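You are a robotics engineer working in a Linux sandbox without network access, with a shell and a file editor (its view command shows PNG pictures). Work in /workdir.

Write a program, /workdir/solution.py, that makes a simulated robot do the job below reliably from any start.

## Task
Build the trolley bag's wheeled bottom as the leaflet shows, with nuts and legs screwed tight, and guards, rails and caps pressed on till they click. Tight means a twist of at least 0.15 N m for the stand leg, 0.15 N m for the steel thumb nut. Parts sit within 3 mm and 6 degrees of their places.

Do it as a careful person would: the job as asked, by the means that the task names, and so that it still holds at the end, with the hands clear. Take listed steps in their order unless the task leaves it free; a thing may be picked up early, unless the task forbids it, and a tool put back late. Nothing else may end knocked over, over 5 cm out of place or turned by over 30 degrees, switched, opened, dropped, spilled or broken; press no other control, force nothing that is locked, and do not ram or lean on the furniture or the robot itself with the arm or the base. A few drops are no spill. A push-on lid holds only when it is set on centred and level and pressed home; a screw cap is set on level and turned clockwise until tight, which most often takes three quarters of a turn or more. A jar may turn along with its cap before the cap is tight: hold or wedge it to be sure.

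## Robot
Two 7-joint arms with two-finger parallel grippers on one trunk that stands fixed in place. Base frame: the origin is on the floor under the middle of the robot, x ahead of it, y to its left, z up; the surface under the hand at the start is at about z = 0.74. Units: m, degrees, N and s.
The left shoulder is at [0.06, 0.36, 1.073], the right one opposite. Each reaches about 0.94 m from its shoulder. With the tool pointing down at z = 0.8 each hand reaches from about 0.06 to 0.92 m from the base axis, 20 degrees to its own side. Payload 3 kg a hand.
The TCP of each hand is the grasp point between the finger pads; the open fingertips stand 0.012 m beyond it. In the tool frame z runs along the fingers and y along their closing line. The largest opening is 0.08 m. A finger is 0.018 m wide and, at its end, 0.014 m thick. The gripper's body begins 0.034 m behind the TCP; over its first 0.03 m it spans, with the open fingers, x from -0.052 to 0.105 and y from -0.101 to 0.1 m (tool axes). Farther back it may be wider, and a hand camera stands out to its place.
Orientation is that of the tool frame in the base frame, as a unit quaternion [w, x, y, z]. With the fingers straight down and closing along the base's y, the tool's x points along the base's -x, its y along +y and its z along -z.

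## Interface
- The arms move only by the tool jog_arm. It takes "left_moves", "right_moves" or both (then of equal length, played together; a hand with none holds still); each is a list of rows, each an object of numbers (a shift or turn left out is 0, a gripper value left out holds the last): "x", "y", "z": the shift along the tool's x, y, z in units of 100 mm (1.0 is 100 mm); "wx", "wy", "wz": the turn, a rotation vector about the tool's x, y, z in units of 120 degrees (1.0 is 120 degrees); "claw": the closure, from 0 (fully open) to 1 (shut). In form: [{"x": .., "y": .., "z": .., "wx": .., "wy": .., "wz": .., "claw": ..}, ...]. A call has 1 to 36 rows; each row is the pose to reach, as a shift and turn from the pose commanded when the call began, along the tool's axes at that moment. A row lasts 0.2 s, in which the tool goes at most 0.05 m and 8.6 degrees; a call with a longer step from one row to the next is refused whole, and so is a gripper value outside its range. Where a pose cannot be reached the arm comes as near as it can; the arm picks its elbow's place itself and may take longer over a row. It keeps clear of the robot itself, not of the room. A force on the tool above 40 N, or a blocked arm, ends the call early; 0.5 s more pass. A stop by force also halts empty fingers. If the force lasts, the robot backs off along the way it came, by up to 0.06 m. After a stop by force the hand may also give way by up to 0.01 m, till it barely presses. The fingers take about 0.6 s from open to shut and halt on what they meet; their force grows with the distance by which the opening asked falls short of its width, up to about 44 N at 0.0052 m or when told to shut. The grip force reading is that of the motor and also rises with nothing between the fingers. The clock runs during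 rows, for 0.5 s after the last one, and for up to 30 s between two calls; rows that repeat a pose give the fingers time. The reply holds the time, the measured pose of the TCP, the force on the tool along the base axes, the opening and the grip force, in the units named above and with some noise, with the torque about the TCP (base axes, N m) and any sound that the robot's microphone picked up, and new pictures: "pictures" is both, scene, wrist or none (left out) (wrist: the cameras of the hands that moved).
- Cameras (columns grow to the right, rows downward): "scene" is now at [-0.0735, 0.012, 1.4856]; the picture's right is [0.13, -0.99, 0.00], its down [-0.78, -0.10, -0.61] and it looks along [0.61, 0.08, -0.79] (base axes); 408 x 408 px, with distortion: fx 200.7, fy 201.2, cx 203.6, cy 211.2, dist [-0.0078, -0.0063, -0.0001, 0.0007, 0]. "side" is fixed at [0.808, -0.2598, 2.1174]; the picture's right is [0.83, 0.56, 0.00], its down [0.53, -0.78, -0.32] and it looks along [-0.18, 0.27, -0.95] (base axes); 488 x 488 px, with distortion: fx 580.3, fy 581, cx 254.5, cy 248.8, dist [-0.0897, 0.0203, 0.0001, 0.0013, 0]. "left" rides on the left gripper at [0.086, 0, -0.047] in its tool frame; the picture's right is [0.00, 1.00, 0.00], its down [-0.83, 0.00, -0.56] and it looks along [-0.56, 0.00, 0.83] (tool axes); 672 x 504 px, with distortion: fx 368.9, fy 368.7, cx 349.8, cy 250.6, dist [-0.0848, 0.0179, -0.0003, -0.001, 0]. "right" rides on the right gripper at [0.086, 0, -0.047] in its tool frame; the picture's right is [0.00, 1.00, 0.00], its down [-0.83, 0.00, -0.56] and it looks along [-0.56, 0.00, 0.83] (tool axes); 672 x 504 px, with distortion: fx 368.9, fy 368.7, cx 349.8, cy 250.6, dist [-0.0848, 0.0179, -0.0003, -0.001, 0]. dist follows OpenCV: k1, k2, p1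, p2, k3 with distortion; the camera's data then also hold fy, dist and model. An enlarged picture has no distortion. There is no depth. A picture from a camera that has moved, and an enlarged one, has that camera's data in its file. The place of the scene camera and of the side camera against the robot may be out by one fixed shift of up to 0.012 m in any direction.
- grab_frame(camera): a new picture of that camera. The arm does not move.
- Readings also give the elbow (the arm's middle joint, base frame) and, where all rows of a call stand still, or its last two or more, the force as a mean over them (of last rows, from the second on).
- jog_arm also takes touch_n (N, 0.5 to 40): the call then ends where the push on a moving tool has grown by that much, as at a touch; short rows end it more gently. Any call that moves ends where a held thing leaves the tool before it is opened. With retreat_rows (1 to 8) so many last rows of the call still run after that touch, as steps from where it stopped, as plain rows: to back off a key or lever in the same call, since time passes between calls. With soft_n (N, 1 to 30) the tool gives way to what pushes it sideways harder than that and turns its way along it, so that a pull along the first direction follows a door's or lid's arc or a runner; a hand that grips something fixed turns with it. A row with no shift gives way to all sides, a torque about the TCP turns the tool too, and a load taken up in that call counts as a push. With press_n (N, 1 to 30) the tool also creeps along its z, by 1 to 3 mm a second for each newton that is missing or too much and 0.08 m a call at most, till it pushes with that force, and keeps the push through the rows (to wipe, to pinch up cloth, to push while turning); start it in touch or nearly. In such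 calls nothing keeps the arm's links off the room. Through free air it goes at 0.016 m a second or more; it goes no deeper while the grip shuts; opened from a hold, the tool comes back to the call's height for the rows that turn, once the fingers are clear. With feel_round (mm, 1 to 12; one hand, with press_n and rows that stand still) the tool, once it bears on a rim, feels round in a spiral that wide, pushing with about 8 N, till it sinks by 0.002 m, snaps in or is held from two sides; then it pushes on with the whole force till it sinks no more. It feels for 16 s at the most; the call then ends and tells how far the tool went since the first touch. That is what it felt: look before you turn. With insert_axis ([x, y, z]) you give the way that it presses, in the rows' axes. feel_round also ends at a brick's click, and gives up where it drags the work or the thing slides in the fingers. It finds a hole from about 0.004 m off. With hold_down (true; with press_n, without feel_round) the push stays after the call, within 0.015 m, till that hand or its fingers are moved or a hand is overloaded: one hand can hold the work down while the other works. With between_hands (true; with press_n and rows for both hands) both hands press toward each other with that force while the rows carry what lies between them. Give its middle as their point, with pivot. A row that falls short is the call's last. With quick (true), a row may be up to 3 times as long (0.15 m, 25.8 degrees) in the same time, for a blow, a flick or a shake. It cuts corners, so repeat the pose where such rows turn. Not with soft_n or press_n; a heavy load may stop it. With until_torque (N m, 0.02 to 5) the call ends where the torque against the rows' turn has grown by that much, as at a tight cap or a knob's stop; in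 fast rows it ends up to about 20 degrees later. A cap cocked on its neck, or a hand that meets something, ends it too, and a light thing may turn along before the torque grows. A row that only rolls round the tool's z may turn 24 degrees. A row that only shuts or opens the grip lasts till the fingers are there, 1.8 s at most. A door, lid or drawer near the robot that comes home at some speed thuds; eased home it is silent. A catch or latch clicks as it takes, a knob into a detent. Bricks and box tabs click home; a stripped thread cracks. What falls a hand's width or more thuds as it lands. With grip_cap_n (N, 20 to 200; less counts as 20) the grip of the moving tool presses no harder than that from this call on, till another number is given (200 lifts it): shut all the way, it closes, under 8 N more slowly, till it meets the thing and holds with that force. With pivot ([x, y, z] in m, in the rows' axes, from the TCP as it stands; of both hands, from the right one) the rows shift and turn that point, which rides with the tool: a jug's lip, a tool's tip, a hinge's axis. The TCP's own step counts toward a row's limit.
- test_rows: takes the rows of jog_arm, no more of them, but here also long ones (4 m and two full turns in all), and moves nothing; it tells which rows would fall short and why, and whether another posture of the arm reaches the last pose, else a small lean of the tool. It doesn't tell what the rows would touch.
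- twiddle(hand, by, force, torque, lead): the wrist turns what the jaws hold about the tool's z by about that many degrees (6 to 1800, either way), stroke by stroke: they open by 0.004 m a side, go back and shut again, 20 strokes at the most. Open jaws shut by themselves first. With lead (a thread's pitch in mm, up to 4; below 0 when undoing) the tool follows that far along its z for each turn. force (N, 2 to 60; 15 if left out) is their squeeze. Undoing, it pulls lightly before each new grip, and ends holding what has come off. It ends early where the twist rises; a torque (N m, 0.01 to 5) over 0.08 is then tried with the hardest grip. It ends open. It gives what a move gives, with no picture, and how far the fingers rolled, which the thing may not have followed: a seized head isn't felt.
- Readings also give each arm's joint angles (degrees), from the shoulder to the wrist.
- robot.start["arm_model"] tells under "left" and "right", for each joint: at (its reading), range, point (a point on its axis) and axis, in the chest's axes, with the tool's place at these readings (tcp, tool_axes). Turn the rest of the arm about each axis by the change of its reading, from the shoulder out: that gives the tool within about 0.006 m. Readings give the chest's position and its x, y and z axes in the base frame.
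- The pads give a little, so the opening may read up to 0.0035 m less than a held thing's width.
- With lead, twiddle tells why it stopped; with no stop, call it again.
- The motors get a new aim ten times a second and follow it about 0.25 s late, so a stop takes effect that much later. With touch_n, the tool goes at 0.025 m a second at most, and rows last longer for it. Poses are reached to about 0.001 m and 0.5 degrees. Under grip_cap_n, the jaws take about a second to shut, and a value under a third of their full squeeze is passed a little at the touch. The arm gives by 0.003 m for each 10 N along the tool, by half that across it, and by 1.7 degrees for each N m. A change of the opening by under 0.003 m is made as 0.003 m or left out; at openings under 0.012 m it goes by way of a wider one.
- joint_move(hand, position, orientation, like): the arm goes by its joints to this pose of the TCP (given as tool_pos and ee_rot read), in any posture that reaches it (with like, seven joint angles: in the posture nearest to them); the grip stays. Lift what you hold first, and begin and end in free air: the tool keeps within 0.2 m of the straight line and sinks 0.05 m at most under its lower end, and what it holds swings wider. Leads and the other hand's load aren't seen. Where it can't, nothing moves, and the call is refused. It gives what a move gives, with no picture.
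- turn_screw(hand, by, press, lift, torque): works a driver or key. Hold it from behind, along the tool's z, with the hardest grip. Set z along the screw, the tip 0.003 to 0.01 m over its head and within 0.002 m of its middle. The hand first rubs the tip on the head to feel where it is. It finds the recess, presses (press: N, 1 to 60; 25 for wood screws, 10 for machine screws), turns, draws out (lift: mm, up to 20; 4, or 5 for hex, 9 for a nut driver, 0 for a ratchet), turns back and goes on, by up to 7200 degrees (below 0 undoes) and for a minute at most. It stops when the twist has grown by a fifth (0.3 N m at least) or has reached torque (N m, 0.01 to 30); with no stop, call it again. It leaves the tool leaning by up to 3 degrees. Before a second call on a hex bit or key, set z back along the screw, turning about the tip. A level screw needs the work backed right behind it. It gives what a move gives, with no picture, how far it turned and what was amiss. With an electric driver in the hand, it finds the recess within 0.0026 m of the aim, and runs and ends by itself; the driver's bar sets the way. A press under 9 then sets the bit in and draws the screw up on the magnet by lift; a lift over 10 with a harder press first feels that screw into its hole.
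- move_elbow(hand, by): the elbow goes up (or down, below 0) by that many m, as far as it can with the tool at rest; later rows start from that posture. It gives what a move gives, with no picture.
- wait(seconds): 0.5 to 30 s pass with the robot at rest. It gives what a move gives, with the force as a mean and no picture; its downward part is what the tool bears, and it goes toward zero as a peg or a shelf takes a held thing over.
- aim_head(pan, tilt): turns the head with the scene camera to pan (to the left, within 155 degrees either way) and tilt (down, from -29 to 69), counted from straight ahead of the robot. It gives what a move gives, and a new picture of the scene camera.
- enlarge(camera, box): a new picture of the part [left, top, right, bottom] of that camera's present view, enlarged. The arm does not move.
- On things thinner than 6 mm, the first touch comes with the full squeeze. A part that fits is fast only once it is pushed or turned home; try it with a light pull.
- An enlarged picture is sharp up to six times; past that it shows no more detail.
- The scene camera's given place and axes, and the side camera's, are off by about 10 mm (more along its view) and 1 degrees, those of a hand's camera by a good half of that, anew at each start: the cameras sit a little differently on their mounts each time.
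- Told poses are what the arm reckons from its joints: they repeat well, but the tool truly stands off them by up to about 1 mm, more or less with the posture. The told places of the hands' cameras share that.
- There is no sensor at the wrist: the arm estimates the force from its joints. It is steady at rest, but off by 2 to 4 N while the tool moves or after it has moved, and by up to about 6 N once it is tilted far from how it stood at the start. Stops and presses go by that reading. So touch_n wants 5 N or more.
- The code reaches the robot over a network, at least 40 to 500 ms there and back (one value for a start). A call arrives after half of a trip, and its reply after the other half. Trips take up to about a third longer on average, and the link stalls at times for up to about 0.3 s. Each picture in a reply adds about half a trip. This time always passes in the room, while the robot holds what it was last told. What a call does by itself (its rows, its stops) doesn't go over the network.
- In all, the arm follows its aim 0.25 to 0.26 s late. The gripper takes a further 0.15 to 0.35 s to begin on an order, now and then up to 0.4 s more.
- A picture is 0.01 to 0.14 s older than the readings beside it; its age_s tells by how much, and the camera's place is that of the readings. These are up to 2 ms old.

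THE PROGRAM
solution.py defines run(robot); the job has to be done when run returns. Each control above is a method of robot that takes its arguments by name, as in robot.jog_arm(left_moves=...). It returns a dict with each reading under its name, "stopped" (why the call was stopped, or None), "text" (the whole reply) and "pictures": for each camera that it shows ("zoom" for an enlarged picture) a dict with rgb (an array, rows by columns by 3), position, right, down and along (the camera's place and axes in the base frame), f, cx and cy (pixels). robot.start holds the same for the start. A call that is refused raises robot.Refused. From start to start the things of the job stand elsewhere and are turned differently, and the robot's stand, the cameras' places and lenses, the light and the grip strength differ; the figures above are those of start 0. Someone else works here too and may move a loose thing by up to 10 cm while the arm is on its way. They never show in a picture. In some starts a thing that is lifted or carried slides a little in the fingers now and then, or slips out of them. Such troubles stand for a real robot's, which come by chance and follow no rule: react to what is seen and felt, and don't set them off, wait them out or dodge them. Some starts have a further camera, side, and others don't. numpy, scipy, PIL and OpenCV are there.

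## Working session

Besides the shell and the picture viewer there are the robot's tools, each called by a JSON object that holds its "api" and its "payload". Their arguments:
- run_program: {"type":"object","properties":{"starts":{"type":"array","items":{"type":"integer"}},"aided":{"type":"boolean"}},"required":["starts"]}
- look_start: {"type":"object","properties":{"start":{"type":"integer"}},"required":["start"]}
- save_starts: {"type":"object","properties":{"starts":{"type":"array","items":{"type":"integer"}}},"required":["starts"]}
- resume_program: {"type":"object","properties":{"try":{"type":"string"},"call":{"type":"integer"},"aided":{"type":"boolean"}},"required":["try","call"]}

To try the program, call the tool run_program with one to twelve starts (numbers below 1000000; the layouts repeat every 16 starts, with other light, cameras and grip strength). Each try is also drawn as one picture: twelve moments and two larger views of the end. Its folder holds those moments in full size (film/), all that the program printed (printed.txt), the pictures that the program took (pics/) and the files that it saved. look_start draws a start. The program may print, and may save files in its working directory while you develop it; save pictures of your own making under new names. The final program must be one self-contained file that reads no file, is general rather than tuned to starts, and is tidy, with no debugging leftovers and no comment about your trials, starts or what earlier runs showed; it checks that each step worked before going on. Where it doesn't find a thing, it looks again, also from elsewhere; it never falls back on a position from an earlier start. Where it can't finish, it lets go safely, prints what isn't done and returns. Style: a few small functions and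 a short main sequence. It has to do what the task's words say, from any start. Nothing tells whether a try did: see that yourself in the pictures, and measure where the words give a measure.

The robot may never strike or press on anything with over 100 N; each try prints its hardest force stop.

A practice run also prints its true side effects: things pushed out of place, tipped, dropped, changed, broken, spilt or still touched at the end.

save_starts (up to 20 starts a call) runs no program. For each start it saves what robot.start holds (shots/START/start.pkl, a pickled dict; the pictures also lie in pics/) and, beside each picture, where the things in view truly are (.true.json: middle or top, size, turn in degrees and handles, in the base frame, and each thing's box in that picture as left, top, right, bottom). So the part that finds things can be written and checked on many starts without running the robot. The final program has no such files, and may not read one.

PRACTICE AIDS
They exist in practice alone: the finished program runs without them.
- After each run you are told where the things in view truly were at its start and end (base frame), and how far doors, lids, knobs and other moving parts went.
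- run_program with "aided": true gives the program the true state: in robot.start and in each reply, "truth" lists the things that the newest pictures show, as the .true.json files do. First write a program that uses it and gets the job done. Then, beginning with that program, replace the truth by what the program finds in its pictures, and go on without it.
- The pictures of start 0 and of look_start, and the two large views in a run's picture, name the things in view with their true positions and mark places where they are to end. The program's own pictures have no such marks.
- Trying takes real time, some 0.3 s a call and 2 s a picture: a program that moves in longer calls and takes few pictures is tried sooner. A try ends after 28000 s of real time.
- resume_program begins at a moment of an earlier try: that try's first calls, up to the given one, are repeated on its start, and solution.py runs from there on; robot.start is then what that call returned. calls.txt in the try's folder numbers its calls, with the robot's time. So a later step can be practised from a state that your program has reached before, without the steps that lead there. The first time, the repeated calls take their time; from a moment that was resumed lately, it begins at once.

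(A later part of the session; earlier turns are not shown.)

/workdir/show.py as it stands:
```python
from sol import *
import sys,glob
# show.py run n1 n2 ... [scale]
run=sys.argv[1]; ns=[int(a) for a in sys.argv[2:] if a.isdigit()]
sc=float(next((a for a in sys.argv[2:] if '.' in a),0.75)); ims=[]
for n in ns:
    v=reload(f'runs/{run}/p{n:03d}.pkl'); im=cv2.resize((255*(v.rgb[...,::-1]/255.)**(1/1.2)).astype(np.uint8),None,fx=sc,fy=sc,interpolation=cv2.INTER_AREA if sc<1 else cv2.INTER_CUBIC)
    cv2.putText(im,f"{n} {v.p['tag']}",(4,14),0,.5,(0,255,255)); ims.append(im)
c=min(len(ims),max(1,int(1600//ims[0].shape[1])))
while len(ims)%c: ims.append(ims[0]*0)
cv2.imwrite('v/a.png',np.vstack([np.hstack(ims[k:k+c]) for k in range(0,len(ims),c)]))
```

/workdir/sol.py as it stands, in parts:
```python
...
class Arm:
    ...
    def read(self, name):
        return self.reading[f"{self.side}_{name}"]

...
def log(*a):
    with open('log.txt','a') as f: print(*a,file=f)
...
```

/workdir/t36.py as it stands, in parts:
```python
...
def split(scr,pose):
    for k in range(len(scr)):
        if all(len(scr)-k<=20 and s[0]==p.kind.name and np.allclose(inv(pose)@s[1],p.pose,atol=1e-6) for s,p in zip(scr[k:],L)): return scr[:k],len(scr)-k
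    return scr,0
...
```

```bash
cd /workdir && c(){ sed -n "$2" runs/046_start$1/log.txt | sed -E 's/stops so far: [0-9]+, the hardest at 40 N//; s/\(the readings.*//; s/; the commanded.*//; s/ J [-0-9 ]+E [0-9.]+//; s/insert_axis[^]]*\]//' | cut -c1-210; echo ...; }; c 150 570,596p; c 150 1628,1730p
```

```text
   . 663.6 r 6  [ 652.  -320.5  849.4] [ 4.  -8.1 -0.4] [-0.2, -1.1, 0.0] -0.04 0.08
   picture 81 inspect nut
measure nut [ 659.7 -319.4  746.9] 0.0 0.73 [0.75, 0.73]
cost 15.4 direct 38.7 start 0.5 finish 4.9 320
plan right False [58. -0.  0.] [45. -0.  0.] [-86.   0.   0.] 0 0 0 False
   . 669.7 r 10  [ 659.8 -319.3  805.3] [57.9  0.1  0.3] [-1.5, 0.7, 0.0] 0.14 0.08
   picture 82 over nut
measure nut [ 660.2 -319.6  745.9] 0.0 0.59 [0.76, 0.74, 0.59]
   . 671.3 r 1  [ 659.9 -319.1  805.5] [57.8  0.1  0.2] [-1.6, 0.6, -0.1] 0.13 0.0315
   . 672.1 r 1  [ 660.4 -319.2  779.1] [54.7 -0.3 -0.2] [-0.4, -1.3, 0.2] -0.1 0.0315
   . 674.0 r 7 {'touch_n': 9} [ 659.5 -320.1  755.8] [54.3  0.1  0.1] [-2.5, -0.5, 2.4] 0.08 0.0315
   . 675.0 r 1  [ 659.4 -320.1  755.7] [54.3  0.1  0.1] [-1.6, -1.1, 2.9] -0.02 0.0244  stopped in row 1 (right hand): the force on the tool passed its limit at 40 N 
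taken -0.2 [-0.8 -0.3  1.   0.1 -0.1 -0.1]
   . 676.3 r 1  [ 659.5 -319.8  776.1] [54.3  0.1  0.1] [-0.6, -1.5, -0.9] -0.24 0.0258 
   . 679.7 r 13  [570.6 107.8 814.6] [45.2  0.  -0.1] [1.0, -1.3, 0.7] -0.06 0.0258 
   picture 83 hover nut
held nut [-0.5 -0.4 -1.6 -0.2 -1.4  0. ] 0.12
   . 680.7 r 1  [571.4 106.3 833.5] [45.2  0.  -0.1] [-0.1, 0.3, -1.6] 0.05 0.0258 
   . 684.3 r 13  [ 659.2 -319.9  786.2] [54.3  0.2  0.2] [0.9, -1.1, 0.1] 0.07 0.0258 
   . 685.1 r 1  [ 659.4 -320.1  778.6] [54.3  0.2  0.2] [-2.2, -0.8, 0.6] 0.15 0.0258 
   . 689.6 r 18 {'touch_n': 7} [ 660.  -320.5  755.5] [54.3  0.   0. ] [-0.3, 0.0, 0.8] 0.07 0.0258  stopped in row 18 (right hand): the force on the tool changed by as much as was asked
lowered [ 0.5 -0.3 -0.3]
   . 690.6 r 1  [ 660.1 -320.4  755.4] [54.3  0.   0. ] [-0.2, 0.0, 0.5] 0.09 0.0319 
   . 691.4 r 1  [ 659.9 -320.   790.1] [54.1  0.   0. ] [-1.2, -1.0, -0.6] 0.1 0.0319 
TROUBLE the nut has slipped in the fingers
   . 695.2 r 14  [ 359.2 -560.8 1000.8] [-20.1  -0.1   0.4] [-0.2, 1.8, -3.3] -0.16 0.0319 
   . 698.8 l 15  [656.3 107.9 991.9] [-22.8  13.4   0. ] [0.7, 1.1, -0.5] 0.05 0.0315 
...
STATE 11 1952.7
   . 1957.1 r 14  [ 642.4 -148.4  879. ] [20.  22.2  0.1] [1.8, -0.9, -1.9] -0.15 0.0258 
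   . 1958.5 r 1  [ 642.4 -148.4  878.9] [20.  22.2  0.1] [1.7, -1.0, -1.9] -0.15 0.08 
   picture 219 inspect cap
   . 1961.4 r 6  [ 594.6 -164.1  857.4] [20.4 -8.3 -0.1] [-0.1, -0.1, -1.5] -0.01 0.08 
   picture 220 inspect cap
measure cap [ 601.  -162.1  756.6] 0.0 0.79 [0.87, 0.79]
cost 0.5 direct 0.5 start 0.0 finish 0.5 0
plan right True [15. -0.  0.] [91. -0.  0.] [-58. -54.   4.] 0 0 0 False
   . 1963.6 r 4  [ 601.1 -162.5  813.8] [15.1  0.2 -0.1] [1.7, -2.4, -0.4] -0.03 0.08 
   picture 221 over cap
measure cap [ 601.2 -161.8  755.9] 0.0 0.78 [0.88, 0.78, 0.78]
   . 1965.4 r 1  [ 600.9 -162.1  813.9] [15.1  0.2 -0.1] [1.8, -2.3, -0.3] -0.03 0.026 
   . 1966.2 r 1  [ 600.8 -160.8  787.6] [13.7 -0.1  0.2] [-1.6, -0.8, -0.3] -0.14 0.026 
   . 1967.0 r 1  [ 601.2 -162.6  787.4] [13.7 -0.1  0.2] [0.2, 0.4, 0.0] -0.09 0.026 
   . 1967.7 r 1  [ 601.  -161.3  787.3] [13.7 -0.1  0.2] [0.2, -0.1, 0.8] 0.03 0.026 
   . 1970.5 r 7 {'touch_n': 9} [ 601.4 -162.2  763.7] [13.6  0.   0. ] [-1.2, -1.5, 0.7] -0.07 0.026 
   . 1971.3 r 1  [ 601.4 -162.3  763.7] [13.6  0.   0. ] [-0.6, -0.8, 0.9] -0.1 0.0178  stopped in row 1 (right hand): the force on the tool passed its limit at 40 N 
taken -1.0 [ 0.1  0.4  0.6 -0.  -0.  -0.3]
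   . 1972.8 r 1  [ 601.2 -162.2  785.3] [13.6  0.   0. ] [0.1, -2.1, -0.8] -0.25 0.0258 
   . 1976.3 r 13  [610.1  47.4 815.9] [90.8  0.2  0.1] [-0.2, -1.1, -0.2] -0.1 0.0258 
   picture 222 hover cap
held cap [ 0.5  0.1  0.8  0.  -1.9  0. ] 0.21
   . 1977.3 r 1  [609.1  46.8 835.9] [90.8  0.2  0.1] [0.3, -1.3, -1.2] -0.07 0.0258 
   . 1980.5 r 12  [ 602.8 -161.8  794.1] [13.6 -0.3  0.3] [-0.3, -0.3, -0.9] 0.04 0.0258 
   . 1981.3 r 1  [ 601.  -162.6  786.1] [13.6  0.4 -0.2] [0.1, -0.9, -1.6] 0.07 0.0258 
   . 1985.2 r 18 {'touch_n': 7} [ 601.1 -161.9  764.4] [13.6  0.4 -0.2] [0.0, -1.7, -0.2] -0.01 0.0258  stopped in row 17 (right hand): the force on the tool passed its limit at 40 N 
lowered [-0.3  0.4  0.7]
   . 1986.0 r 1  [ 601.1 -162.   764.4] [13.6  0.4 -0.2] [0.0, -1.6, -0.3] -0.02 0.0258 
   . 1986.8 r 1  [ 601.6 -162.5  798.9] [13.6  0.4 -0.2] [0.0, -0.8, -1.4] 0.02 0.0258 
TROUBLE the cap has slipped in the fingers
   . 1990.5 r 14  [ 359.6 -559.3  999.8] [-19.7  -0.1   0.2] [0.4, 0.5, -1.8] -0.13 0.0258 
   . 1994.9 l 15  [665.5 102.3 996.6] [-22.8  13.2  -0.1] [0.4, 0.8, -1.2] 0.12 0.0214 
   . 1996.5 l 1  [665.4 102.3 996.7] [-22.8  13.2  -0.1] [0.2, 0.9, -1.3] 0.13 0.08 
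   picture 223 base again
base [ 0.9 -0.3 -0.1 -0.1 -0.1  0.1] [   0.77 6338.01]
   . 1999.2 l 7  [627.7  47.8 882.7] [ 5.5  4.7 -0.2] [-0.1, 1.1, 0.1] 0.02 0.08 
   picture 224 seat
   . 2002.5 l 11  [618.   31.9 882.2] [-64.4   5.1   0.2] [0.7, 0.2, -1.5] -0.02 0.08 
   picture 225 seat
base [-0.1 -0.2  0.1  0.1  0.1  0. ] [   0.67 6484.76]
gap cap [-0.  -0.2 -0.3] [ 0.  0. -0.] [  0.21 228.93]
base [ 0.6 -0.2 -0.2  0.  -0.1 -0.3] [   0.68 5163.74]
gap cap [ 0.2 -0.2  3.1] [ 0.1  0.1 -0. ] [  0.24 292.97]
   . 2006.1 l 9  [ 735.4  143.8 1032.8] [-17.5  13.   -0. ] [0.2, -0.2, -0.9] 0.12 0.08 
   picture 226 survey
   . 2009.2 l 9  [ 724.   415.9 1033.4] [ 4.8 13.2 -0. ] [0.5, 0.2, -0.5] 0.02 0.08 
   picture 227 survey
   . 2011.5 l 5  [ 593.4  422.9 1031. ] [ 7.  24.8  0. ] [1.3, 0.6, -0.8] -0.01 0.08 
   picture 228 survey
   . 2014.6 l 9  [ 570.3  151.8 1031. ] [-21.7  25.2  -0. ] [-0.5, -0.3, -0.9] 0.06 0.08 
   picture 229 survey
   . 2018.3 l 12  [360.8 561.  999.3] [19.9 -0.1 -0.6] [0.3, -0.5, -2.1] -0.14 0.08 
   . 2022.4 r 17  [ 684.1   20.2 1021.1] [31.2 -0.  -0.3] [1.0, -0.6, -2.0] -0.1 0.0258 
   . 2023.8 r 1  [ 684.    20.3 1021.3] [31.2 -0.  -0.3] [0.6, -0.3, -2.0] -0.09 0.0798 
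   picture 230 survey
   . 2026.6 r 8  [ 724.4 -219.9 1032.9] [12.2 13.   0.2] [0.1, -0.2, -1.4] 0.01 0.0798 
   picture 231 survey
   . 2028.8 r 5  [ 592.2 -203.7 1031.4] [16.2 25.  -0.4] [1.3, 0.3, 0.4] 0.07 0.0798 
   picture 232 survey
   . 2031.7 r 8  [ 562.3   62.5 1031.8] [40.1 25.1  0.4] [0.1, 0.3, -1.1] 0.0 0.0798 
   picture 233 survey
[('cap', 0.8, 2), ('collar', 0.73, 16), ('collar', 0.68, 1), ('leg', 0.88, 94), ('leg', 0.78, 93), ('wheel', 0.74, 2), ('wheel', 0.71, 1), ('guard', 0.88, 0), ('guard', 0.87, 1)]
   . 2044.9 r 9  [ 643.  -153.5  878.1] [20.1 21.8 -0. ] [-1.3, 0.5, -1.8] 0.03 0.0798 
   picture 234 inspect cap
   . 2049.1 r 12  [ 598.3 -168.1  859.7] [64.6 -7.8 -0.1] [-0.8, -1.0, -1.0] -0.09 0.0798 
   picture 235 inspect cap
measure cap [ 601.4 -163.2  756.2] 0.0 0.84 [0.88, 0.84]
cost 0.8 direct 0.8 start 0.1 finish 0.6 0
plan right True [32. -0.  0.] [91. -0.  0.] [-58. -54.   4.] 0 0 0 False
   . 2052.2 r 8  [ 601.9 -163.4  813.3] [32.4  0.1  0.1] [0.1, -1.8, 0.8] -0.08 0.0798 
   picture 236 over cap
measure cap [ 601.5 -162.9  755.6] 0.0 0.81 [0.88, 0.85, 0.81]
   . 2054.1 r 1  [ 601.8 -163.3  812.9] [32.5  0.1  0.1] [0.1, -1.7, 0.6] -0.08 0.026 
   . 2054.9 r 1  [ 601.4 -163.3  786.7] [29.3 -0.1  0.2] [0.5, 0.6, -0.8] -0.05 0.026 
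   . 2057.4 r 6 {'touch_n': 9} [ 600.6 -162.9  763.6] [30.   0.3 -0.1] [0.3, -0.9, 1.5] -0.09 0.026 
   . 2058.9 r 1  [ 600.6 -162.4  763.7] [30.   0.3 -0.1] [0.5, -1.3, 0.0] -0.09 0.0183  stopped in row 1 (right hand): the force on the tool passed its limit at 40 N 
taken -0.5 [-0.8 -0.4  0.8 -0.1 -0.2  0.4]
   . 2060.4 r 1  [ 601.  -162.4  784.5] [30.   0.3 -0.1] [0.6, 0.0, -1.6] -0.07 0.0183 
   . 2063.4 r 11  [610.9  45.8 817.8] [90.6 -0.1 -0.1] [-1.3, -1.2, -1.9] -0.09 0.0183 
   picture 237 hover cap
held cap [-0.6 -0.2  0.4 -1.1  1.9  0. ] 0.71
base [-0.8  0.3 -0.4 -0.1  0.  -0.3] [   0.56 4730.55]
   . 2064.6 r 1  [609.9  46.2 797.7] [90.2 -1.5 -1.1] [1.3, -1.8, 1.1] 0.01 0.0183 
   . 2065.4 r 1  [609.9  45.9 798.6] [90.2 -1.4 -1.1] [-0.2, -1.4, 0.3] -0.16 0.0183 
   . 2067.8 r 11 {'touch_n': 7} [610.6  45.6 788.6] [90.2 -1.4 -1.1] [-0.4, -2.4, 0.7] 0.14 0.0183  stopped in row 9 (right hand): the force on the tool changed by as much as was asked
lowered [ 0.5 -0.5  1.9]
   . 2069.6 r 6 {'press_n': 15, '} [610.8  45.7 788.2] [90.3 -1.4 -1.2] [-2.5, -5.6, 14.0] 0.14 0.0183 
pressed 15 False [610.8  45.7 788.2]
   . 2071.3 r 6 {'press_n': 22, '} [610.9  45.9 788.1] [90.3 -1.4 -1.2] [-5.1, -8.1, 22.0] 0.15 0.0183 
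pressed 22 False [610.9  45.9 788.1]
   . 2073.1 r 6 {'press_n': 30, '} [610.9  46.3 788. ] [90.3 -1.5 -1.2] [-7.7, -10.4, 29.9] 0.14 0.0183 
pressed 30 False [610.9  46.3 788. ]
   . 2075.3 r 1  [611.3  46.2 788.5] [90.2 -1.4 -1.1] [-0.4, -0.2, 0.0] 0.06 0.0262 
   . 2076.1 r 1  [609.3  45.2 807.4] [90.3 -1.4 -1.1] [-0.6, -1.3, -1.0] -0.11 0.0262 
   . 2076.9 r 1  [610.7  46.4 823.7] [90.2 -1.4 -1.1] [0.4, -1.0, -1.7] -0.11 0.0262 
TROUBLE the part does not click home
   . 2081.4 r 18  [ 358.4 -559.   999.2] [-20.5  -0.1   0.2] [0.8, -1.2, -0.4] -0.01 0.0262 
   . 2085.2 l 15  [665.8 101.5 992. ] [-22.7  13.2   0.3] [0.4, -0.5, -1.2] -0.07 0.08 
   picture 238 base again
base [ 0.8  0.6 -0.1 -0.1 -0.1  0.5] [   0.76 6429.65]
   . 2087.8 l 6  [636.   49.6 880.3] [ 5.6 10.  -0.3] [-0.9, -1.2, -0.5] -0.13 0.08 
   picture 239 seat
...
```

```bash
cd /workdir && c(){ sed -n "$2" runs/046_start$1/log.txt | sed -E 's/stops so far: [0-9]+, the hardest at 40 N//; s/\(the readings.*//; s/; the commanded.*//; s/ J [-0-9 ]+E [0-9.]+//; s/insert_axis[^]]*\]//' | cut -c1-210; echo ...; }; c 134 1140,1260p; c 134 1772,1783p
```

```text
   . 1485.6 r 1  [635.4   0.3 827.7] [-4.1 -0.2  0.4] [-0.6, 0.4, -0.9] 0.11 0.0315 
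   . 1486.5 r 1  [635.3   0.4 827.7] [-7.3 -0.2  0.2] [0.2, 0.0, 0.3] 0.13 0.0315 
   . 1487.4 r 1  [635.8  -0.3 827.4] [-10.4  -0.2   0.2] [-0.6, 0.7, 0.2] 0.11 0.0315 
   . 1488.3 r 1  [635.9  -0.4 827.4] [-13.2  -0.2   0.3] [-0.5, 0.8, 0.5] 0.16 0.0315 
   . 1489.2 r 1  [635.6  -0.  827.4] [-16.1  -0.2   0.3] [-0.7, 0.7, -2.1] 0.11 0.0315 
idle 0.13
   picture 153 screw
base [ 0.  -0.2  0.1 -0.   0.2 -0. ] [   0.74 2393.56]
gap nut [-0.2  0.2  7.6] [-0.2  0.5 -0. ] [  0.79 481.81]
   . 1491.7 r 6  [634.9  -0.4 814.2] [28.8  0.2  0.1] [0.4, 0.6, -0.1] 0.26 0.0315 
   . 1492.6 r 1  [634.7  -0.5 812.9] [28.6  0.2  0.1] [0.3, 0.4, 0.7] 0.18 0.0315 
   . 1494.5 r 6 {'touch_n': 9} [634.6   0.1 789.8] [28.6  0.2  0.1] [0.0, -0.6, 1.6] 0.34 0.0315 
   . 1495.8 r 1  [634.6   0.2 789.7] [28.6  0.1  0. ] [-0.4, -0.3, 3.5] 0.33 0.0252 
taken 0.6 [-0.  -0.4  0.6  0.1 -0.2 -0.1]
   . 1505.5 r 30 {'until_torque': 0.25} [634.2   0.6 789.9] [29.  0.  0.] [0.9, 0.3, 2.3] 0.1 0.025 
   . 1507.6 r 30 {'until_torque': 0.25} [634.    0.1 789.7] [-16.3   0.    0. ] [-0.2, 0.4, -0.1] 0.17 0.0309  stopped in row 5 (right hand): the force on the tool passed its limit at 40 N 
   . 1508.5 r 1  [634.    0.1 789.8] [-16.3   0.    0. ] [-1.0, 0.3, -1.1] 0.15 0.0309 
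   . 1509.6 r 1  [634.3   0.4 824.6] [-16.3  -0.1   0. ] [-0.3, -0.9, -0.7] 0.03 0.0309 
   picture 154 screw
base [-1.3 -0.2  0.1  0.   0.2 -0.2] [   0.73 2368.83]
gap nut [-0.2  0.3  7. ] [-0.   0.4  0. ] [  0.74 486.89]
   . 1512.0 r 6  [633.2  -1.1 812.8] [28.6  0.   0.4] [-0.4, 0.8, -1.0] 0.08 0.0309 
   . 1512.9 r 1  [633.8   0.3 812.8] [28.4  0.2  0.3] [0.1, -0.1, -1.1] 0.28 0.0309 
   . 1513.8 r 1  [632.8  -0.7 813.3] [28.4  0.   0.4] [0.8, -0.8, -0.3] 0.24 0.0309 
   . 1516.0 r 7 {'touch_n': 9} [632.4  -0.3 789.8] [28.4  0.3 -0.1] [0.3, 0.7, 2.8] 0.27 0.0308 
   . 1517.3 r 1  [632.4  -0.2 789.8] [28.4  0.2  0.1] [-0.4, 0.6, 4.0] 0.22 0.0252 
taken 0.6 [-0.7 -0.4  0.6 -0.1 -0.2 -0.1]
   . 1519.2 r 30 {'until_torque': 0.25} [632.5   0.3 789.5] [-16.4   0.1  -0. ] [0.7, 0.6, 0.6] 0.32 0.0302  stopped in row 5 (right hand): the torque grew by the amount asked
   . 1520.1 r 1  [632.5   0.3 789.5] [-16.4   0.1  -0. ] [0.3, 0.8, -0.5] 0.33 0.0302 
   . 1521.2 r 1  [632.4   0.7 825.1] [-16.4   0.    0. ] [0.1, -0.7, -1.7] 0.31 0.0302 
   picture 155 screw
base [ 0.4  0.2  0.2 -0.   0.1 -0. ] [   0.74 2331.34]
gap nut [-0.2  0.2  6.9] [-0.   0.5  0. ] [  0.77 479.81]
   . 1523.6 r 6  [634.   -0.4 811.9] [28.6 -0.   0.1] [1.4, 0.7, 0.7] 0.17 0.0302 
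   . 1524.5 r 1  [633.9  -0.4 814.1] [28.5  0.   0. ] [-0.6, -0.2, -1.5] 0.05 0.0302 
   . 1525.4 r 1  [634.1  -0.4 812.3] [28.5  0.   0. ] [0.1, 0.5, -1.3] 0.17 0.0302 
   . 1526.3 r 1  [633.9  -0.5 813.6] [28.5  0.   0. ] [0.8, 0.6, -2.0] 0.18 0.0302 
   . 1528.4 r 7 {'touch_n': 9} [633.7  -0.2 789.6] [28.5  0.   0. ] [0.1, 0.2, 0.6] 0.28 0.0302 
   . 1529.8 r 1  [633.6  -0.  789.6] [28.5  0.   0. ] [0.3, 0.1, 0.3] 0.27 0.025 
taken 0.4 [ 0.   0.1  0.4  0.  -0.   0. ]
   . 1540.1 r 30 {'until_torque': 0.25} [633.4  -0.2 789.7] [28.9 -0.2  0.2] [0.1, -0.2, -0.7] 0.13 0.0252 
   . 1550.8 r 30 {'until_torque': 0.25} [633.6   0.8 789.1] [28.8  0.1  0. ] [-1.1, 2.4, -0.4] 0.13 0.0246 
   . 1561.3 r 30 {'until_torque': 0.25} [633.9  -0.  789.3] [28.7 -0.   0.1] [0.5, 0.8, -1.3] 0.05 0.025 
   . 1562.9 r 1  [633.9  -0.  789.2] [28.7 -0.   0.1] [0.1, 1.7, -1.3] 0.05 0.032 
   . 1563.8 r 1  [632.9  -0.5 822.7] [28.7  0.1  0.1] [1.4, -0.4, -2.0] 0.15 0.032 
   picture 156 screw
base [ 0.6  0.4  0.1 -0.1 -0.1 -0.1] [   0.62 2729.62]
gap nut [-0.3 -0.   5.7] [-0.2  0.5  0.1] [  0.78 478.09]
   . 1565.3 r 1  [634.9   0.9 814.8] [28.2 -0.1  0.1] [-0.3, 0.7, -1.4] 0.24 0.032 
   . 1566.2 r 1  [633.5   0.5 812.6] [28.2 -0.   0.1] [0.4, -0.1, -0.3] 0.22 0.032 
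   . 1567.1 r 1  [635.    0.7 812.8] [28.2 -0.   0.1] [0.9, -1.1, 0.0] 0.15 0.032 
   . 1568.0 r 1  [633.7   0.6 812.7] [28.2 -0.1  0.1] [1.3, -0.3, 1.1] 0.22 0.032 
   . 1570.0 r 6 {'touch_n': 9} [634.5   0.6 791.4] [28.6  0.1 -0.2] [-0.3, -0.8, 5.4] 0.17 0.0319 
   . 1571.2 r 1  [634.1   0.9 791.5] [28.6 -0.   0.1] [-0.5, -0.7, 0.3] 0.04 0.025  stopped in row 1 (right hand): the force on the tool passed its limit at 40 N 
taken 0.4 [ 0.5 -0.   2.2 -0.2 -0.1  0.2]
   . 1572.8 r 30 {'until_torque': 0.25} [634.8   1.4 791.3] [-4.8 -0.2  0. ] [-1.0, -0.2, 0.8] -0.03 0.0252  stopped in row 4 (right hand): the torque grew by the amount asked
   . 1574.0 r 1  [635.5   1.1 791.2] [-4.8 -0.2  0. ] [0.2, -0.6, -0.2] 0.1 0.032 
   . 1575.0 r 1  [635.2   0.6 826.7] [-4.8 -0.3  0. ] [0.2, 0.5, -1.7] 0.0 0.032 
   picture 157 screw
base [-0.9  0.4 -0.  -0.1  0.1 -0.3] [   0.73 2434.54]
gap nut [-0.4  0.1  5.7] [ 0.   0.6 -0.1] [  0.82 484.3 ]
   . 1577.3 r 5  [632.7   1.3 812.6] [28.1  0.2  0.1] [1.8, 0.9, 1.4] 0.19 0.032 
   . 1578.2 r 1  [632.7   1.2 814.2] [27.9  0.2  0.1] [0.6, 0.6, 0.6] 0.13 0.032 
   . 1579.1 r 1  [632.6   1.3 812.6] [27.9  0.2  0.1] [-1.0, 1.4, -0.7] 0.36 0.032 
   . 1580.0 r 1  [632.6   1.1 814. ] [27.9  0.2  0.1] [-0.6, 1.0, 0.0] 0.19 0.032 
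   . 1582.2 r 7 {'touch_n': 9} [632.8   1.1 789.9] [28.5 -0.2 -0.2] [0.0, 1.2, 1.9] 0.35 0.032 
   . 1583.5 r 1  [632.8   1.3 789.9] [28.5 -0.2 -0.1] [0.2, 3.3, 2.9] 0.32 0.0246 
taken 0.0 [ 0.4 -0.2  0.7 -0.2  0.2  0.4]
   . 1585.5 r 30 {'until_torque': 0.25} [633.5   0.7 789.9] [-16.4  -0.1   0. ] [-2.1, 0.3, 1.1] 0.28 0.0306  stopped in row 5 (right hand): the force on the tool passed its limit at 40 N 
   . 1586.4 r 1  [633.5   0.6 789.9] [-16.4  -0.2   0. ] [-0.8, 0.3, -0.1] 0.3 0.0306 
   . 1587.3 r 1  [633.3   1.3 824.5] [-16.4  -0.2   0. ] [1.3, 0.2, -1.3] 0.16 0.0306 
   picture 158 screw
base [ 0.3  0.1  0.2 -0.   0.1 -0. ] [   0.73 2385.48]
gap nut [-0.2  0.2  5.3] [0.  0.4 0. ] [  0.77 481.19]
   . 1589.8 r 6  [632.5   1.2 813.4] [28.1 -0.1 -0.1] [0.0, 0.7, 0.2] 0.18 0.0306 
   . 1592.1 r 7 {'touch_n': 9} [633.3   1.  790.2] [27.9  0.4 -0. ] [1.0, 0.3, 3.0] 0.32 0.0306 
   . 1593.4 r 1  [633.2   1.2 790.2] [27.9  0.4 -0. ] [0.3, 0.4, 3.7] 0.35 0.0241 
taken -0.5 [ 0.5  0.1  1.  -0.  -0.4 -0.2]
   . 1603.7 r 30 {'until_torque': 0.25} [633.2   1.  790.3] [28.  0.  0.] [2.0, 2.2, 3.9] 0.2 0.0248 
   . 1605.7 r 30 {'until_torque': 0.25} [633.    0.5 790.1] [-17.    0.1  -0. ] [-1.3, -0.1, 2.3] 0.17 0.0307  stopped in row 5 (right hand): the force on the tool passed its limit at 40 N 
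   . 1607.2 r 1  [633.3   0.6 790.2] [-17.    0.1  -0. ] [0.8, -0.1, -1.8] 0.19 0.0306 
   . 1608.2 r 1  [633.5   1.2 825.2] [-17.    0.1  -0. ] [0.3, 0.5, -0.7] 0.25 0.0306 
   picture 159 screw
base [-0.9 -1.5  0.2 -0.   0.1 -0.1] [   0.72 2348.23]
gap nut [0.  0.3 4.7] [0.2 0.3 0.1] [  0.78 479.67]
   . 1610.7 r 6  [631.7  -1.  812.6] [28.1 -0.1  0.2] [0.8, -0.2, 0.3] 0.16 0.0306 
   . 1611.6 r 1  [631.6  -0.7 814.3] [27.9 -0.1  0.2] [0.7, 0.0, -1.4] 0.13 0.0306 
   . 1612.5 r 1  [631.4  -0.6 813. ] [27.9 -0.1  0.2] [1.4, -0.3, -1.1] 0.28 0.0306 
   . 1614.4 r 6 {'touch_n': 9} [631.7  -0.5 789.5] [27.9  0.1 -0.2] [0.1, 0.4, 1.3] 0.18 0.0306 
   . 1615.8 r 1  [631.7  -0.5 789.6] [27.9  0.1 -0.2] [0.1, 0.8, 1.1] 0.2 0.0241 
taken -0.5 [-0.  -0.   0.3 -0.2 -0.1 -0.1]
   . 1625.7 r 30 {'until_torque': 0.25} [631.4  -0.7 789.6] [28.  -0.2 -0.3] [1.0, 0.9, 0.0] 0.2 0.0247 
   . 1633.7 r 30 {'until_torque': 0.25} [632.1  -0.8 789.5] [-17.4   0.    0. ] [0.1, -1.9, 0.5] 0.08 0.0312  stopped in row 25 (right hand): the force on the tool passed its limit at 40 N 
   . 1635.2 r 1  [631.9  -0.4 789.5] [-17.2   0.    0. ] [-0.1, -1.4, 0.1] 0.06 0.0306 
   . 1636.2 r 1  [632.   -0.7 824.8] [-17.2   0.    0. ] [-1.3, 1.9, -0.4] 0.12 0.0306 
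   picture 160 screw
base [ 0.3 -0.1  0.1 -0.   0.1  0.1] [   0.73 2296.57]
gap nut [-0.1  0.3  3.7] [0.  0.4 0. ] [  0.78 471.37]
   . 1639.4 r 6  [632.2  -1.6 811.5] [28.1 -0.1 -0. ] [0.3, 1.1, 1.1] 0.04 0.0306 
   . 1641.1 r 1  [632.2   0.6 815.2] [28.1 -0.1 -0. ] [0.8, 0.2, -1.4] -0.03 0.0306 
   . 1642.0 r 1  [632.2  -0.4 812.9] [28.1 -0.1 -0. ] [-0.8, 0.2, 0.3] 0.21 0.0306 
   . 1643.9 r 6 {'touch_n': 9} [632.4  -0.8 789.8] [28.1 -0.1 -0. ] [0.0, 2.3, 1.1] 0.47 0.0306 
   . 1645.2 r 1  [632.4  -0.8 789.9] [28.1 -0.1 -0. ] [-0.5, 1.8, 2.4] 0.5 0.025 
taken 0.4 [ 0.1  0.2  0.6 -0.   0.1  0.1]
   . 1649.3 r 30 {'until_torque': 0.25} [631.2  -1.  790.2] [28.6  0.4  0.2] [-1.4, 0.5, 0.4] 0.23 0.0247  stopped in row 10 (right hand): the force on the tool passed its limit at 40 N 
   . 1650.9 r 1  [632.1  -1.1 789.9] [28.7  0.4  0.2] [0.4, -0.1, 0.6] 0.13 0.0319 
   . 1652.0 r 1  [631.1  -1.5 825. ] [28.7  0.3  0.2] [-0.2, -0.5, -0.7] 0.09 0.0319 
   picture 161 screw
base [-0.6 -0.2 -0.2 -0.1 -0.1 -0.1] [   0.63 2740.72]
gap nut [-0.1  0.2  3.4] [-0.   0.5  0.1] [  0.79 477.09]
   . 1653.4 r 1  [632.1  -0.6 813.7] [27.9 -0.1 -0. ] [-0.8, 1.0, -0.9] 0.26 0.0319 
   . 1655.5 r 7 {'touch_n': 9} [631.8  -0.3 789.5] [27.9 -0.1 -0. ] [-1.0, 0.3, 3.1] 0.32 0.0317 
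   . 1656.9 r 1  [631.8  -0.1 789.6] [27.9 -0.1  0.1] [-0.8, -0.3, 4.2] 0.31 0.0248 
taken 0.2 [ 0.5 -0.4  0.3 -0.   0.1 -0.1]
   . 1667.1 r 30 {'until_torque': 0.25} [631.5  -0.2 789.6] [28.1 -0.1 -0. ] [0.4, 1.3, 1.6] 0.02 0.025 
   . 1668.8 r 30 {'until_torque': 0.25} [631.7  -0.5 789.6] [-3.  -0.1  0. ] [1.4, 1.1, 1.0] 0.19 0.025  stopped in row 4 (right hand): the torque grew by the amount asked
   . 1670.4 r 1  [631.7  -0.5 789.6] [-3.6 -0.1  0. ] [-0.1, 1.3, 1.0] 0.15 0.0319 
   . 1671.3 r 1  [631.2  -1.  824.8] [-3.6 -0.1  0. ] [0.4, 0.9, -1.0] 0.14 0.0319 
   picture 162 screw
base [-0.6 -0.1 -0.3 -0.1  0.1 -0.2] [   0.72 2401.26]
gap nut [-0.2  0.1  2.9] [-0.1  0.5 -0. ] [  0.73 480.68]
...
cost 2.0 direct 2.0 start 0.0 finish 2.0 0
plan right True [26. -0.  0.] [88. -0.  0.] [-58.  54.   4.] 0 0 0 False
   . 2258.5 r 4  [ 600.2 -103.4  814. ] [26.7 -0.3  0.2] [1.3, 0.8, 0.8] 0.32 0.08 
   picture 243 over cap
measure cap [ 600.4 -103.4  756.4] 0.0 0.82 [0.88, 0.83, 0.82]
   . 2260.6 r 1  [ 600.8 -103.9  814.3] [26.6 -0.3  0.2] [1.3, 0.7, 0.8] 0.31 0.0257 
   . 2261.5 r 1  [ 601.4 -102.9  787.5] [25.2  0.2 -0.2] [1.5, 0.1, -0.3] 0.27 0.0257 
   . 2262.4 r 1  [ 599.9 -103.5  787.9] [25.3  0.2 -0.2] [2.3, 1.9, -1.0] 0.16 0.0257 
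   . 2264.7 r 7 {'touch_n': 9} [ 599.9 -103.5  765. ] [25.3  0.1  0.2] [0.5, 0.2, 0.7] 0.27 0.0257  stopped in row 7 (right hand): the force on the tool passed its limit at 40 N 
   . 2266.4 r 1  [ 600.2 -103.7  765.1] [25.2  0.2  0.3] [0.8, 1.1, 1.0] 0.32 0.0179 
taken -0.9 [-0.5 -0.2  1.4  0.2 -0.1 -0. ]
   . 2267.4 r 1  [ 599.9 -103.9  784.3] [25.3  0.1  0.2] [-0.2, 1.9, -1.2] 0.35 0.0179 
...
```

```bash
cd /workdir && for f in runs/0[2-4]*/log.txt; do n=$(grep -c "passed its limit" $f); [ $n -gt 0 ] && echo "$f $n layout $(( $(echo $f | sed -E 's/.*start([0-9]+).*/\1/') % 16 ))"; done; grep -h "passed its limit" runs/03[0-9]*/log.txt runs/04[0-4]*/log.txt | sed -E 's/stops so far: [0-9]+, //; s/\(the readings.*//; s/: the force on the tool passed its limit//; s/insert_axis[^]]*\]//' | cut -c1-230 | head -40; grep -h "stops so far" runs/0*/log.txt | grep -o "hardest at [0-9]* N" | sort | uniq -c
```

```text
runs/022_start27/log.txt 1 layout 11
runs/025_start13/log.txt 1 layout 13
runs/025_start18/log.txt 2 layout 2
runs/025_start23/log.txt 1 layout 7
runs/025_start4/log.txt 5 layout 4
runs/025_start9/log.txt 10 layout 9
runs/027_start34/log.txt 3 layout 2
runs/033_start102/log.txt 1 layout 6
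runs/033_start108/log.txt 1 layout 12
runs/033_start110/log.txt 1 layout 14
runs/034_start51/log.txt 4 layout 3
runs/035_start60/log.txt 1 layout 12
runs/039_start78/log.txt 1 layout 14
runs/039_start79/log.txt 1 layout 15
runs/046_start134/log.txt 10 layout 6
runs/046_start150/log.txt 6 layout 6
   . 2410.0 l 6 {'press_n': 22, '} [738.6 116.  795. ] [-91.6  -0.5  -0.3] [-2.1, -0.9, 3.1] 0.09 0.0139 J 3 54 21 82 -22 49 -61 E 1.2 the hardest at 40 N stopped in row 5 (left hand) at 40 N 
   . 104.7 l 11  [665.9 128.  839.7] [-0.5  0.   0.5] [-1.4, 2.4, 0.1] -0.12 0.0528 J 17 35 4 104 -4 41 23 E 1.28 the hardest at 40 N stopped in row 11 (left hand) at 40 N 
   . 2211.2 r 1  [593.8 -85.9 815.1] [-5.7 -0.4  0.5] [0.5, 0.4, 1.8] 0.03 0.0234 J 1 35 26 115 -25 35 50 E 1.29 the hardest at 47 N stopped in row 1 (right hand) at 47 N 
   . 4815.2 l 1  [676.5 125.5 874.2] [-0.5 -1.3 -0.3] [-0.8, 4.3, -0.1] -0.04 0.0203 J 20 32 1 103 -1 43 21 E 1.3 the hardest at 49 N stopped in row 1 (left hand) at 49 N 
   . 4816.4 l 1  [677.3 125.1 874. ] [-0.3 -1.3 -0.6] [-0.1, 3.7, 2.5] -0.18 0.0203 J 20 32 2 103 -1 43 21 E 1.3 the hardest at 49 N stopped in row 1 (left hand) at 42 N 
   . 4949.7 l 1  [675.1 125.8 874.8] [-0.6 -0.2 -0.3] [-2.6, 2.8, -3.6] -0.02 0.0203 J 14 33 8 103 -6 45 24 E 1.29 the hardest at 55 N stopped in row 1 (left hand) at 55 N 
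   . 4951.4 l 1  [674.2 125.6 872.3] [ 0.  -0.3 -0.6] [-3.9, 4.2, 2.6] -0.06 0.0203 J 14 33 8 103 -5 44 24 E 1.3 the hardest at 57 N stopped in row 1 (left hand) at 57 N 
   . 2292.8 l 1  [491.8 321.2 760.5] [33.4  0.  -0.1] [-0.6, -3.5, 0.4] 0.02 0.0451 J 15 23 -6 147 14 10 28 E 1.33 the hardest at 40 N stopped in row 1 (left hand) at 40 N 
   . 1224.7 r 4 {'until_torque': 0.35} [ 520.7 -191.5  796.9] [-7.8 -0.  -0.2] [-1.7, -1.1, -1.4] -0.05 0.0238 J 48 24 -24 138 25 22 10 E 1.33 the hardest at 40 N stopped in row 4 (right hand) at 40 N 
   . 1231.0 r 1  [ 735.4 -396.9  758.8] [42.5 -0.5 11.5] [-1.8, -0.1, 2.9] -0.03 0.0238 J -24 55 24 85 -15 52 -41 E 1.19 the hardest at 40 N stopped in row 1 (right hand) at 40 N 
  13814 hardest at 40 N
     78 hardest at 42 N
     37 hardest at 43 N
    566 hardest at 45 N
   1084 hardest at 46 N
   1580 hardest at 47 N
   4012 hardest at 48 N
     43 hardest at 49 N
      2 hardest at 55 N
   1090 hardest at 56 N
    402 hardest at 57 N
```

```bash
cd /workdir && python3 show.py 046_start150 221 222 236 237 82 83 0.75
```

```text
(no output)
```

View /workdir/v/a.png

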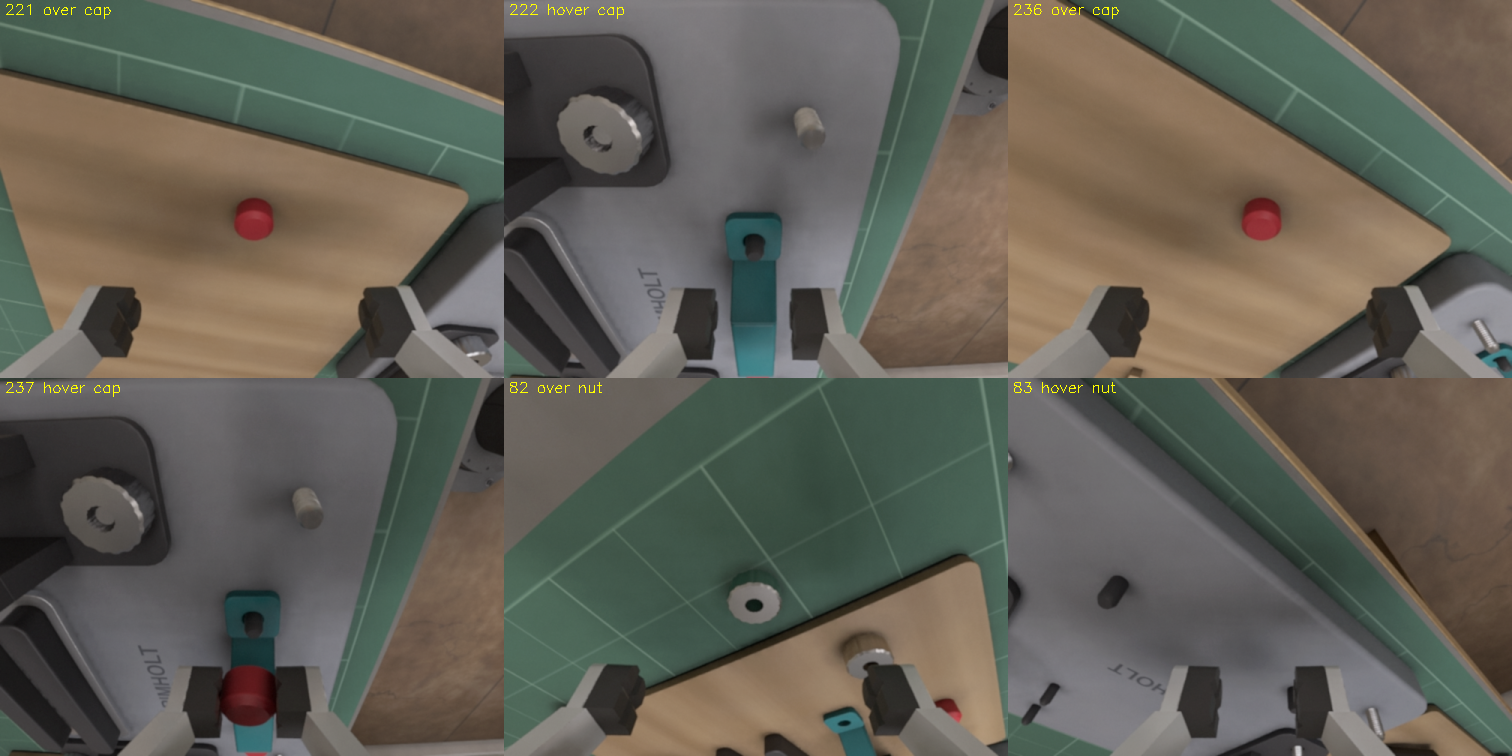

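```bash
cd /workdir && cat > t84.py <<'E'
import glob,re,sys,numpy as np
for d in sorted(glob.glob('runs/04[46]_*'))+sorted(glob.glob('runs/039_*')):
    L=open(d+'/log.txt').read().split('\n'); kind=None; out={}
    for i,l in enumerate(L):
        if l.startswith('   picture'): tag=' '.join(l.split()[2:])
        if l.startswith('taken'):
            m=re.match(r'   \. \S+ (\w) .*?\[([^\]]*)\] \[([^\]]*)\] \[([^\]]*)\]',L[i-1])
            if not m: continue
            p=np.array(m[2].split(),float); a=np.array(m[3].split(),float); f=np.array(m[4].split(','),float)
            if abs(a[1])<2 and abs(a[2])<2 and tag in('over cap','screw') and p[2]<795 and not (tag=='over cap' and p[2]>770): out.setdefault(tag+' '+m[1],[]).append((p[2],f[2]))
    cal=[l[:110] for l in L if l.startswith('cal right')][-1]
    print(d[5:],sum('passed its limit' in l for l in L),{k:np.round(np.mean(v,0),1).tolist() for k,v in sorted(out.items())},cal[10:])
E
python3 t84.py
```

```text
044_start80 0 {'over cap r': [761.6, 2.7], 'screw l': [789.3, 2.4], 'screw r': [789.2, 1.1]} [ 0.0021  0.0001 -0.0016 -0.01    0.004   0.0064] [0.5793 0.1184 0.7668] [0.88, 0.9, 0.88, 0.86]
044_start81 0 {'over cap r': [761.2, 0.1], 'screw r': [789.3, -0.6]} [-0.0009  0.      0.0023 -0.0045  0.0049 -0.0044] [ 0.6294 -0.0811  0.7674] [0.89, 0.9, 0.9, 0.88]
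044_start82 0 {'over cap r': [761.6, 0.3], 'screw r': [789.3, 1.1]} [-0.0017 -0.0015 -0.0047 -0.001   0.0028 -0.0058] [0.5288 0.0185 0.7674] [0.92, 0.91, 0.89, 0.89]
044_start83 0 {'over cap r': [761.9, 0.6], 'screw l': [789.2, 0.0], 'screw r': [789.2, -0.3]} [-0.0008 -0.0008 -0.0023  0.0035 -0.0051 -0.0094] [0.6278 0.018  0.7665] [0.9, 0.9, 0.89, 0.86]
044_start84 0 {'over cap r': [761.9, 0.4], 'screw r': [789.2, 0.8]} [-0.0049  0.0025 -0.0055  0.0063  0.0098  0.0065] [ 0.6303 -0.0799  0.7673] [0.87, 0.88, 0.86, 0.74]
044_start85 0 {'over cap r': [761.8, 1.5], 'screw l': [789.5, 2.6], 'screw r': [789.2, 0.7]} [-0.0025  0.0048  0.0087 -0.0098  0.0032  0.0038] [0.5764 0.1206 0.7669] [0.88, 0.88, 0.86, 0.77]
044_start86 0 {'over cap r': [761.2, 2.8], 'screw l': [789.3, -0.5], 'screw r': [789.2, 2.6]} [-0.0042 -0.0051 -0.0051 -0.0059  0.0068  0.0035] [0.7275 0.1216 0.7671] [0.86, 0.79, 0.75, 0.82]
044_start87 0 {'over cap r': [757.4, 2.7], 'screw l': [789.3, 1.5], 'screw r': [789.2, 0.7]} [-0.0028  0.0034 -0.0105 -0.0044  0.0014  0.0038] [0.6283 0.1214 0.7666] [0.89, 0.91, 0.85, 0.84]
044_start88 0 {'over cap r': [762.0, 0.1], 'screw l': [789.3, 1.1], 'screw r': [789.2, 0.1]} [-0.0004  0.0023 -0.0021  0.0025  0.0068  0.0014] [0.6294 0.0713 0.767 ] [0.83, 0.91, 0.9, 0.72]
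044_start89 0 {'over cap r': [761.2, 1.0], 'screw r': [789.3, 1.3]} [-0.0016 -0.004   0.0069 -0.0038  0.0013  0.0004] [0.4761 0.071  0.7668] [0.89, 0.9, 0.87, 0.78]
044_start92 0 {'over cap r': [761.0, -1.1], 'screw l': [789.2, 0.8], 'screw r': [789.2, -0.6]} [-0.0008  0.0031  0.0036  0.0013 -0.0088  0.0001] [0.6269 0.0201 0.767 ] [0.83, 0.9, 0.89, 0.84]
044_start94 0 {'over cap r': [758.6, -0.8], 'screw r': [789.3, 0.6]} [-0.0001  0.0071  0.0147  0.0049 -0.007  -0.0051] [ 0.5267 -0.0804  0.7668] [0.89, 0.87, 0.89, 0.75]
046_start132 0 {'over cap r': [761.1, 1.8], 'screw r': [789.3, 1.2]} [ 0.0015  0.0038 -0.0068 -0.0095  0.0013  0.0044] [ 0.6275 -0.0816  0.7672] [0.85, 0.87, 0.85, 0.83]
046_start134 10 {'over cap r': [764.8, 2.0], 'screw l': [789.3, -0.5], 'screw r': [790.0, 2.6]} [ 0.0001 -0.0078  0.0118 -0.0026 -0.0029 -0.0006] [0.728  0.1171 0.7624] [0.73, 0.83, 0.79, 0.73]
046_start150 6 {'over cap r': [763.9, 1.2], 'screw l': [789.2, 0.8], 'screw r': [790.4, 0.7]} [ 0.0046 -0.0029  0.0038  0.0031  0.0025  0.0029] [0.7282 0.1181 0.7634] [0.64, 0.76, 0.79, 0.67]
046_start90 0 {'over cap r': [761.8, 0.4], 'screw l': [789.3, 1.2], 'screw r': [789.9, 1.2]} [ 0.0025  0.0048  0.0023  0.0074  0.001  -0.0027] [0.5272 0.0212 0.7669] [0.88, 0.87, 0.87, 0.84]
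039_start65 0 {'over cap r': [761.4, 1.2], 'screw r': [789.2, 1.1]} [-0.0011 -0.0038 -0.0021  0.0022  0.0031  0.0038] [ 0.6274 -0.0787  0.7665] [0.9, 0.89, 0.89, 0.84]
039_start66 0 {'over cap r': [761.7, -0.9], 'screw r': [789.5, -0.6]} [ 0.0023 -0.0021 -0.0027 -0.002  -0.0077  0.0059] [0.5288 0.0177 0.7671] [0.9, 0.91, 0.87, 0.87]
039_start67 0 {'over cap r': [761.3, 1.0], 'screw l': [789.2, 0.8], 'screw r': [789.3, 1.0]} [ 0.0016  0.0021  0.0006  0.0092 -0.0053  0.007 ] [0.6296 0.0202 0.7671] [0.89, 0.89, 0.87, 0.82]
039_start69 0 {'over cap r': [761.4, 1.3], 'screw l': [789.3, 0.0], 'screw r': [789.3, 0.9]} [ 0.0007  0.0002  0.0068  0.0001  0.0041 -0.0073] [0.5754 0.1198 0.7662] [0.88, 0.9, 0.88, 0.78]
039_start71 0 {'over cap r': [757.4, 0.2], 'screw l': [789.3, 1.7]} [-0.0023 -0.0002  0.0051  0.01    0.0049  0.0028] [0.6285 0.1206 0.7664] [0.91, 0.91, 0.84, 0.84]
039_start72 0 {'over cap r': [761.1, 2.1], 'screw l': [789.1, 0.7], 'screw r': [789.3, 2.0]} [ 0.0087 -0.007  -0.0054  0.0115 -0.0007 -0.0056] [0.6286 0.0707 0.7671] [0.79, 0.88, 0.9, 0.87]
039_start74 0 {'over cap r': [761.2, 1.0], 'screw r': [789.3, 1.1]} [-0.0034  0.0001 -0.003   0.0074  0.0001  0.0031] [0.5295 0.0202 0.7673] [0.87, 0.9, 0.88, 0.83]
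039_start75 0 {'over cap r': [761.6, 0.8], 'screw r': [789.2, 0.2]} [ 0.0057 -0.0019 -0.0002 -0.009  -0.0045  0.0093] [ 0.5788 -0.0788  0.7677] [0.82, 0.87, 0.82, 0.85]
039_start76 0 {'over cap r': [761.4, -0.3], 'screw l': [789.3, 1.6], 'screw r': [789.1, 0.8]} [ 0.0041 -0.0035 -0.0048 -0.0017  0.001  -0.0094] [0.627  0.0198 0.7671] [0.87, 0.89, 0.89, 0.81]
039_start77 0 {'over cap l': [755.5, -0.2], 'over cap r': [761.9, 0.8], 'screw r': [789.3, 0.8]} [-0.0032 -0.0053  0.0067 -0.0088 -0.0016  0.0106] [ 0.6299 -0.0293  0.7669] [0.89, 0.89, 0.88, 0.89]
039_start78 1 {'over cap r': [757.4, 1.1], 'screw r': [789.6, 1.0]} [-0.0029  0.0026  0.0039 -0.0109  0.0037 -0.0098] [ 0.5303 -0.08    0.7676] [0.84, 0.88, 0.87, 0.86]
039_start79 1 {'over cap l': [763.5, -0.2], 'over cap r': [762.6, 0.9], 'screw l': [789.1, 0.0], 'screw r': [789.7, 1.1]} [-0.0023 -0.0039 -0.0073  0.0124  0.0087  0.0005] [0.6267 0.0197 0.7678] [0.85, 0.88, 0.84, 0.66]
```

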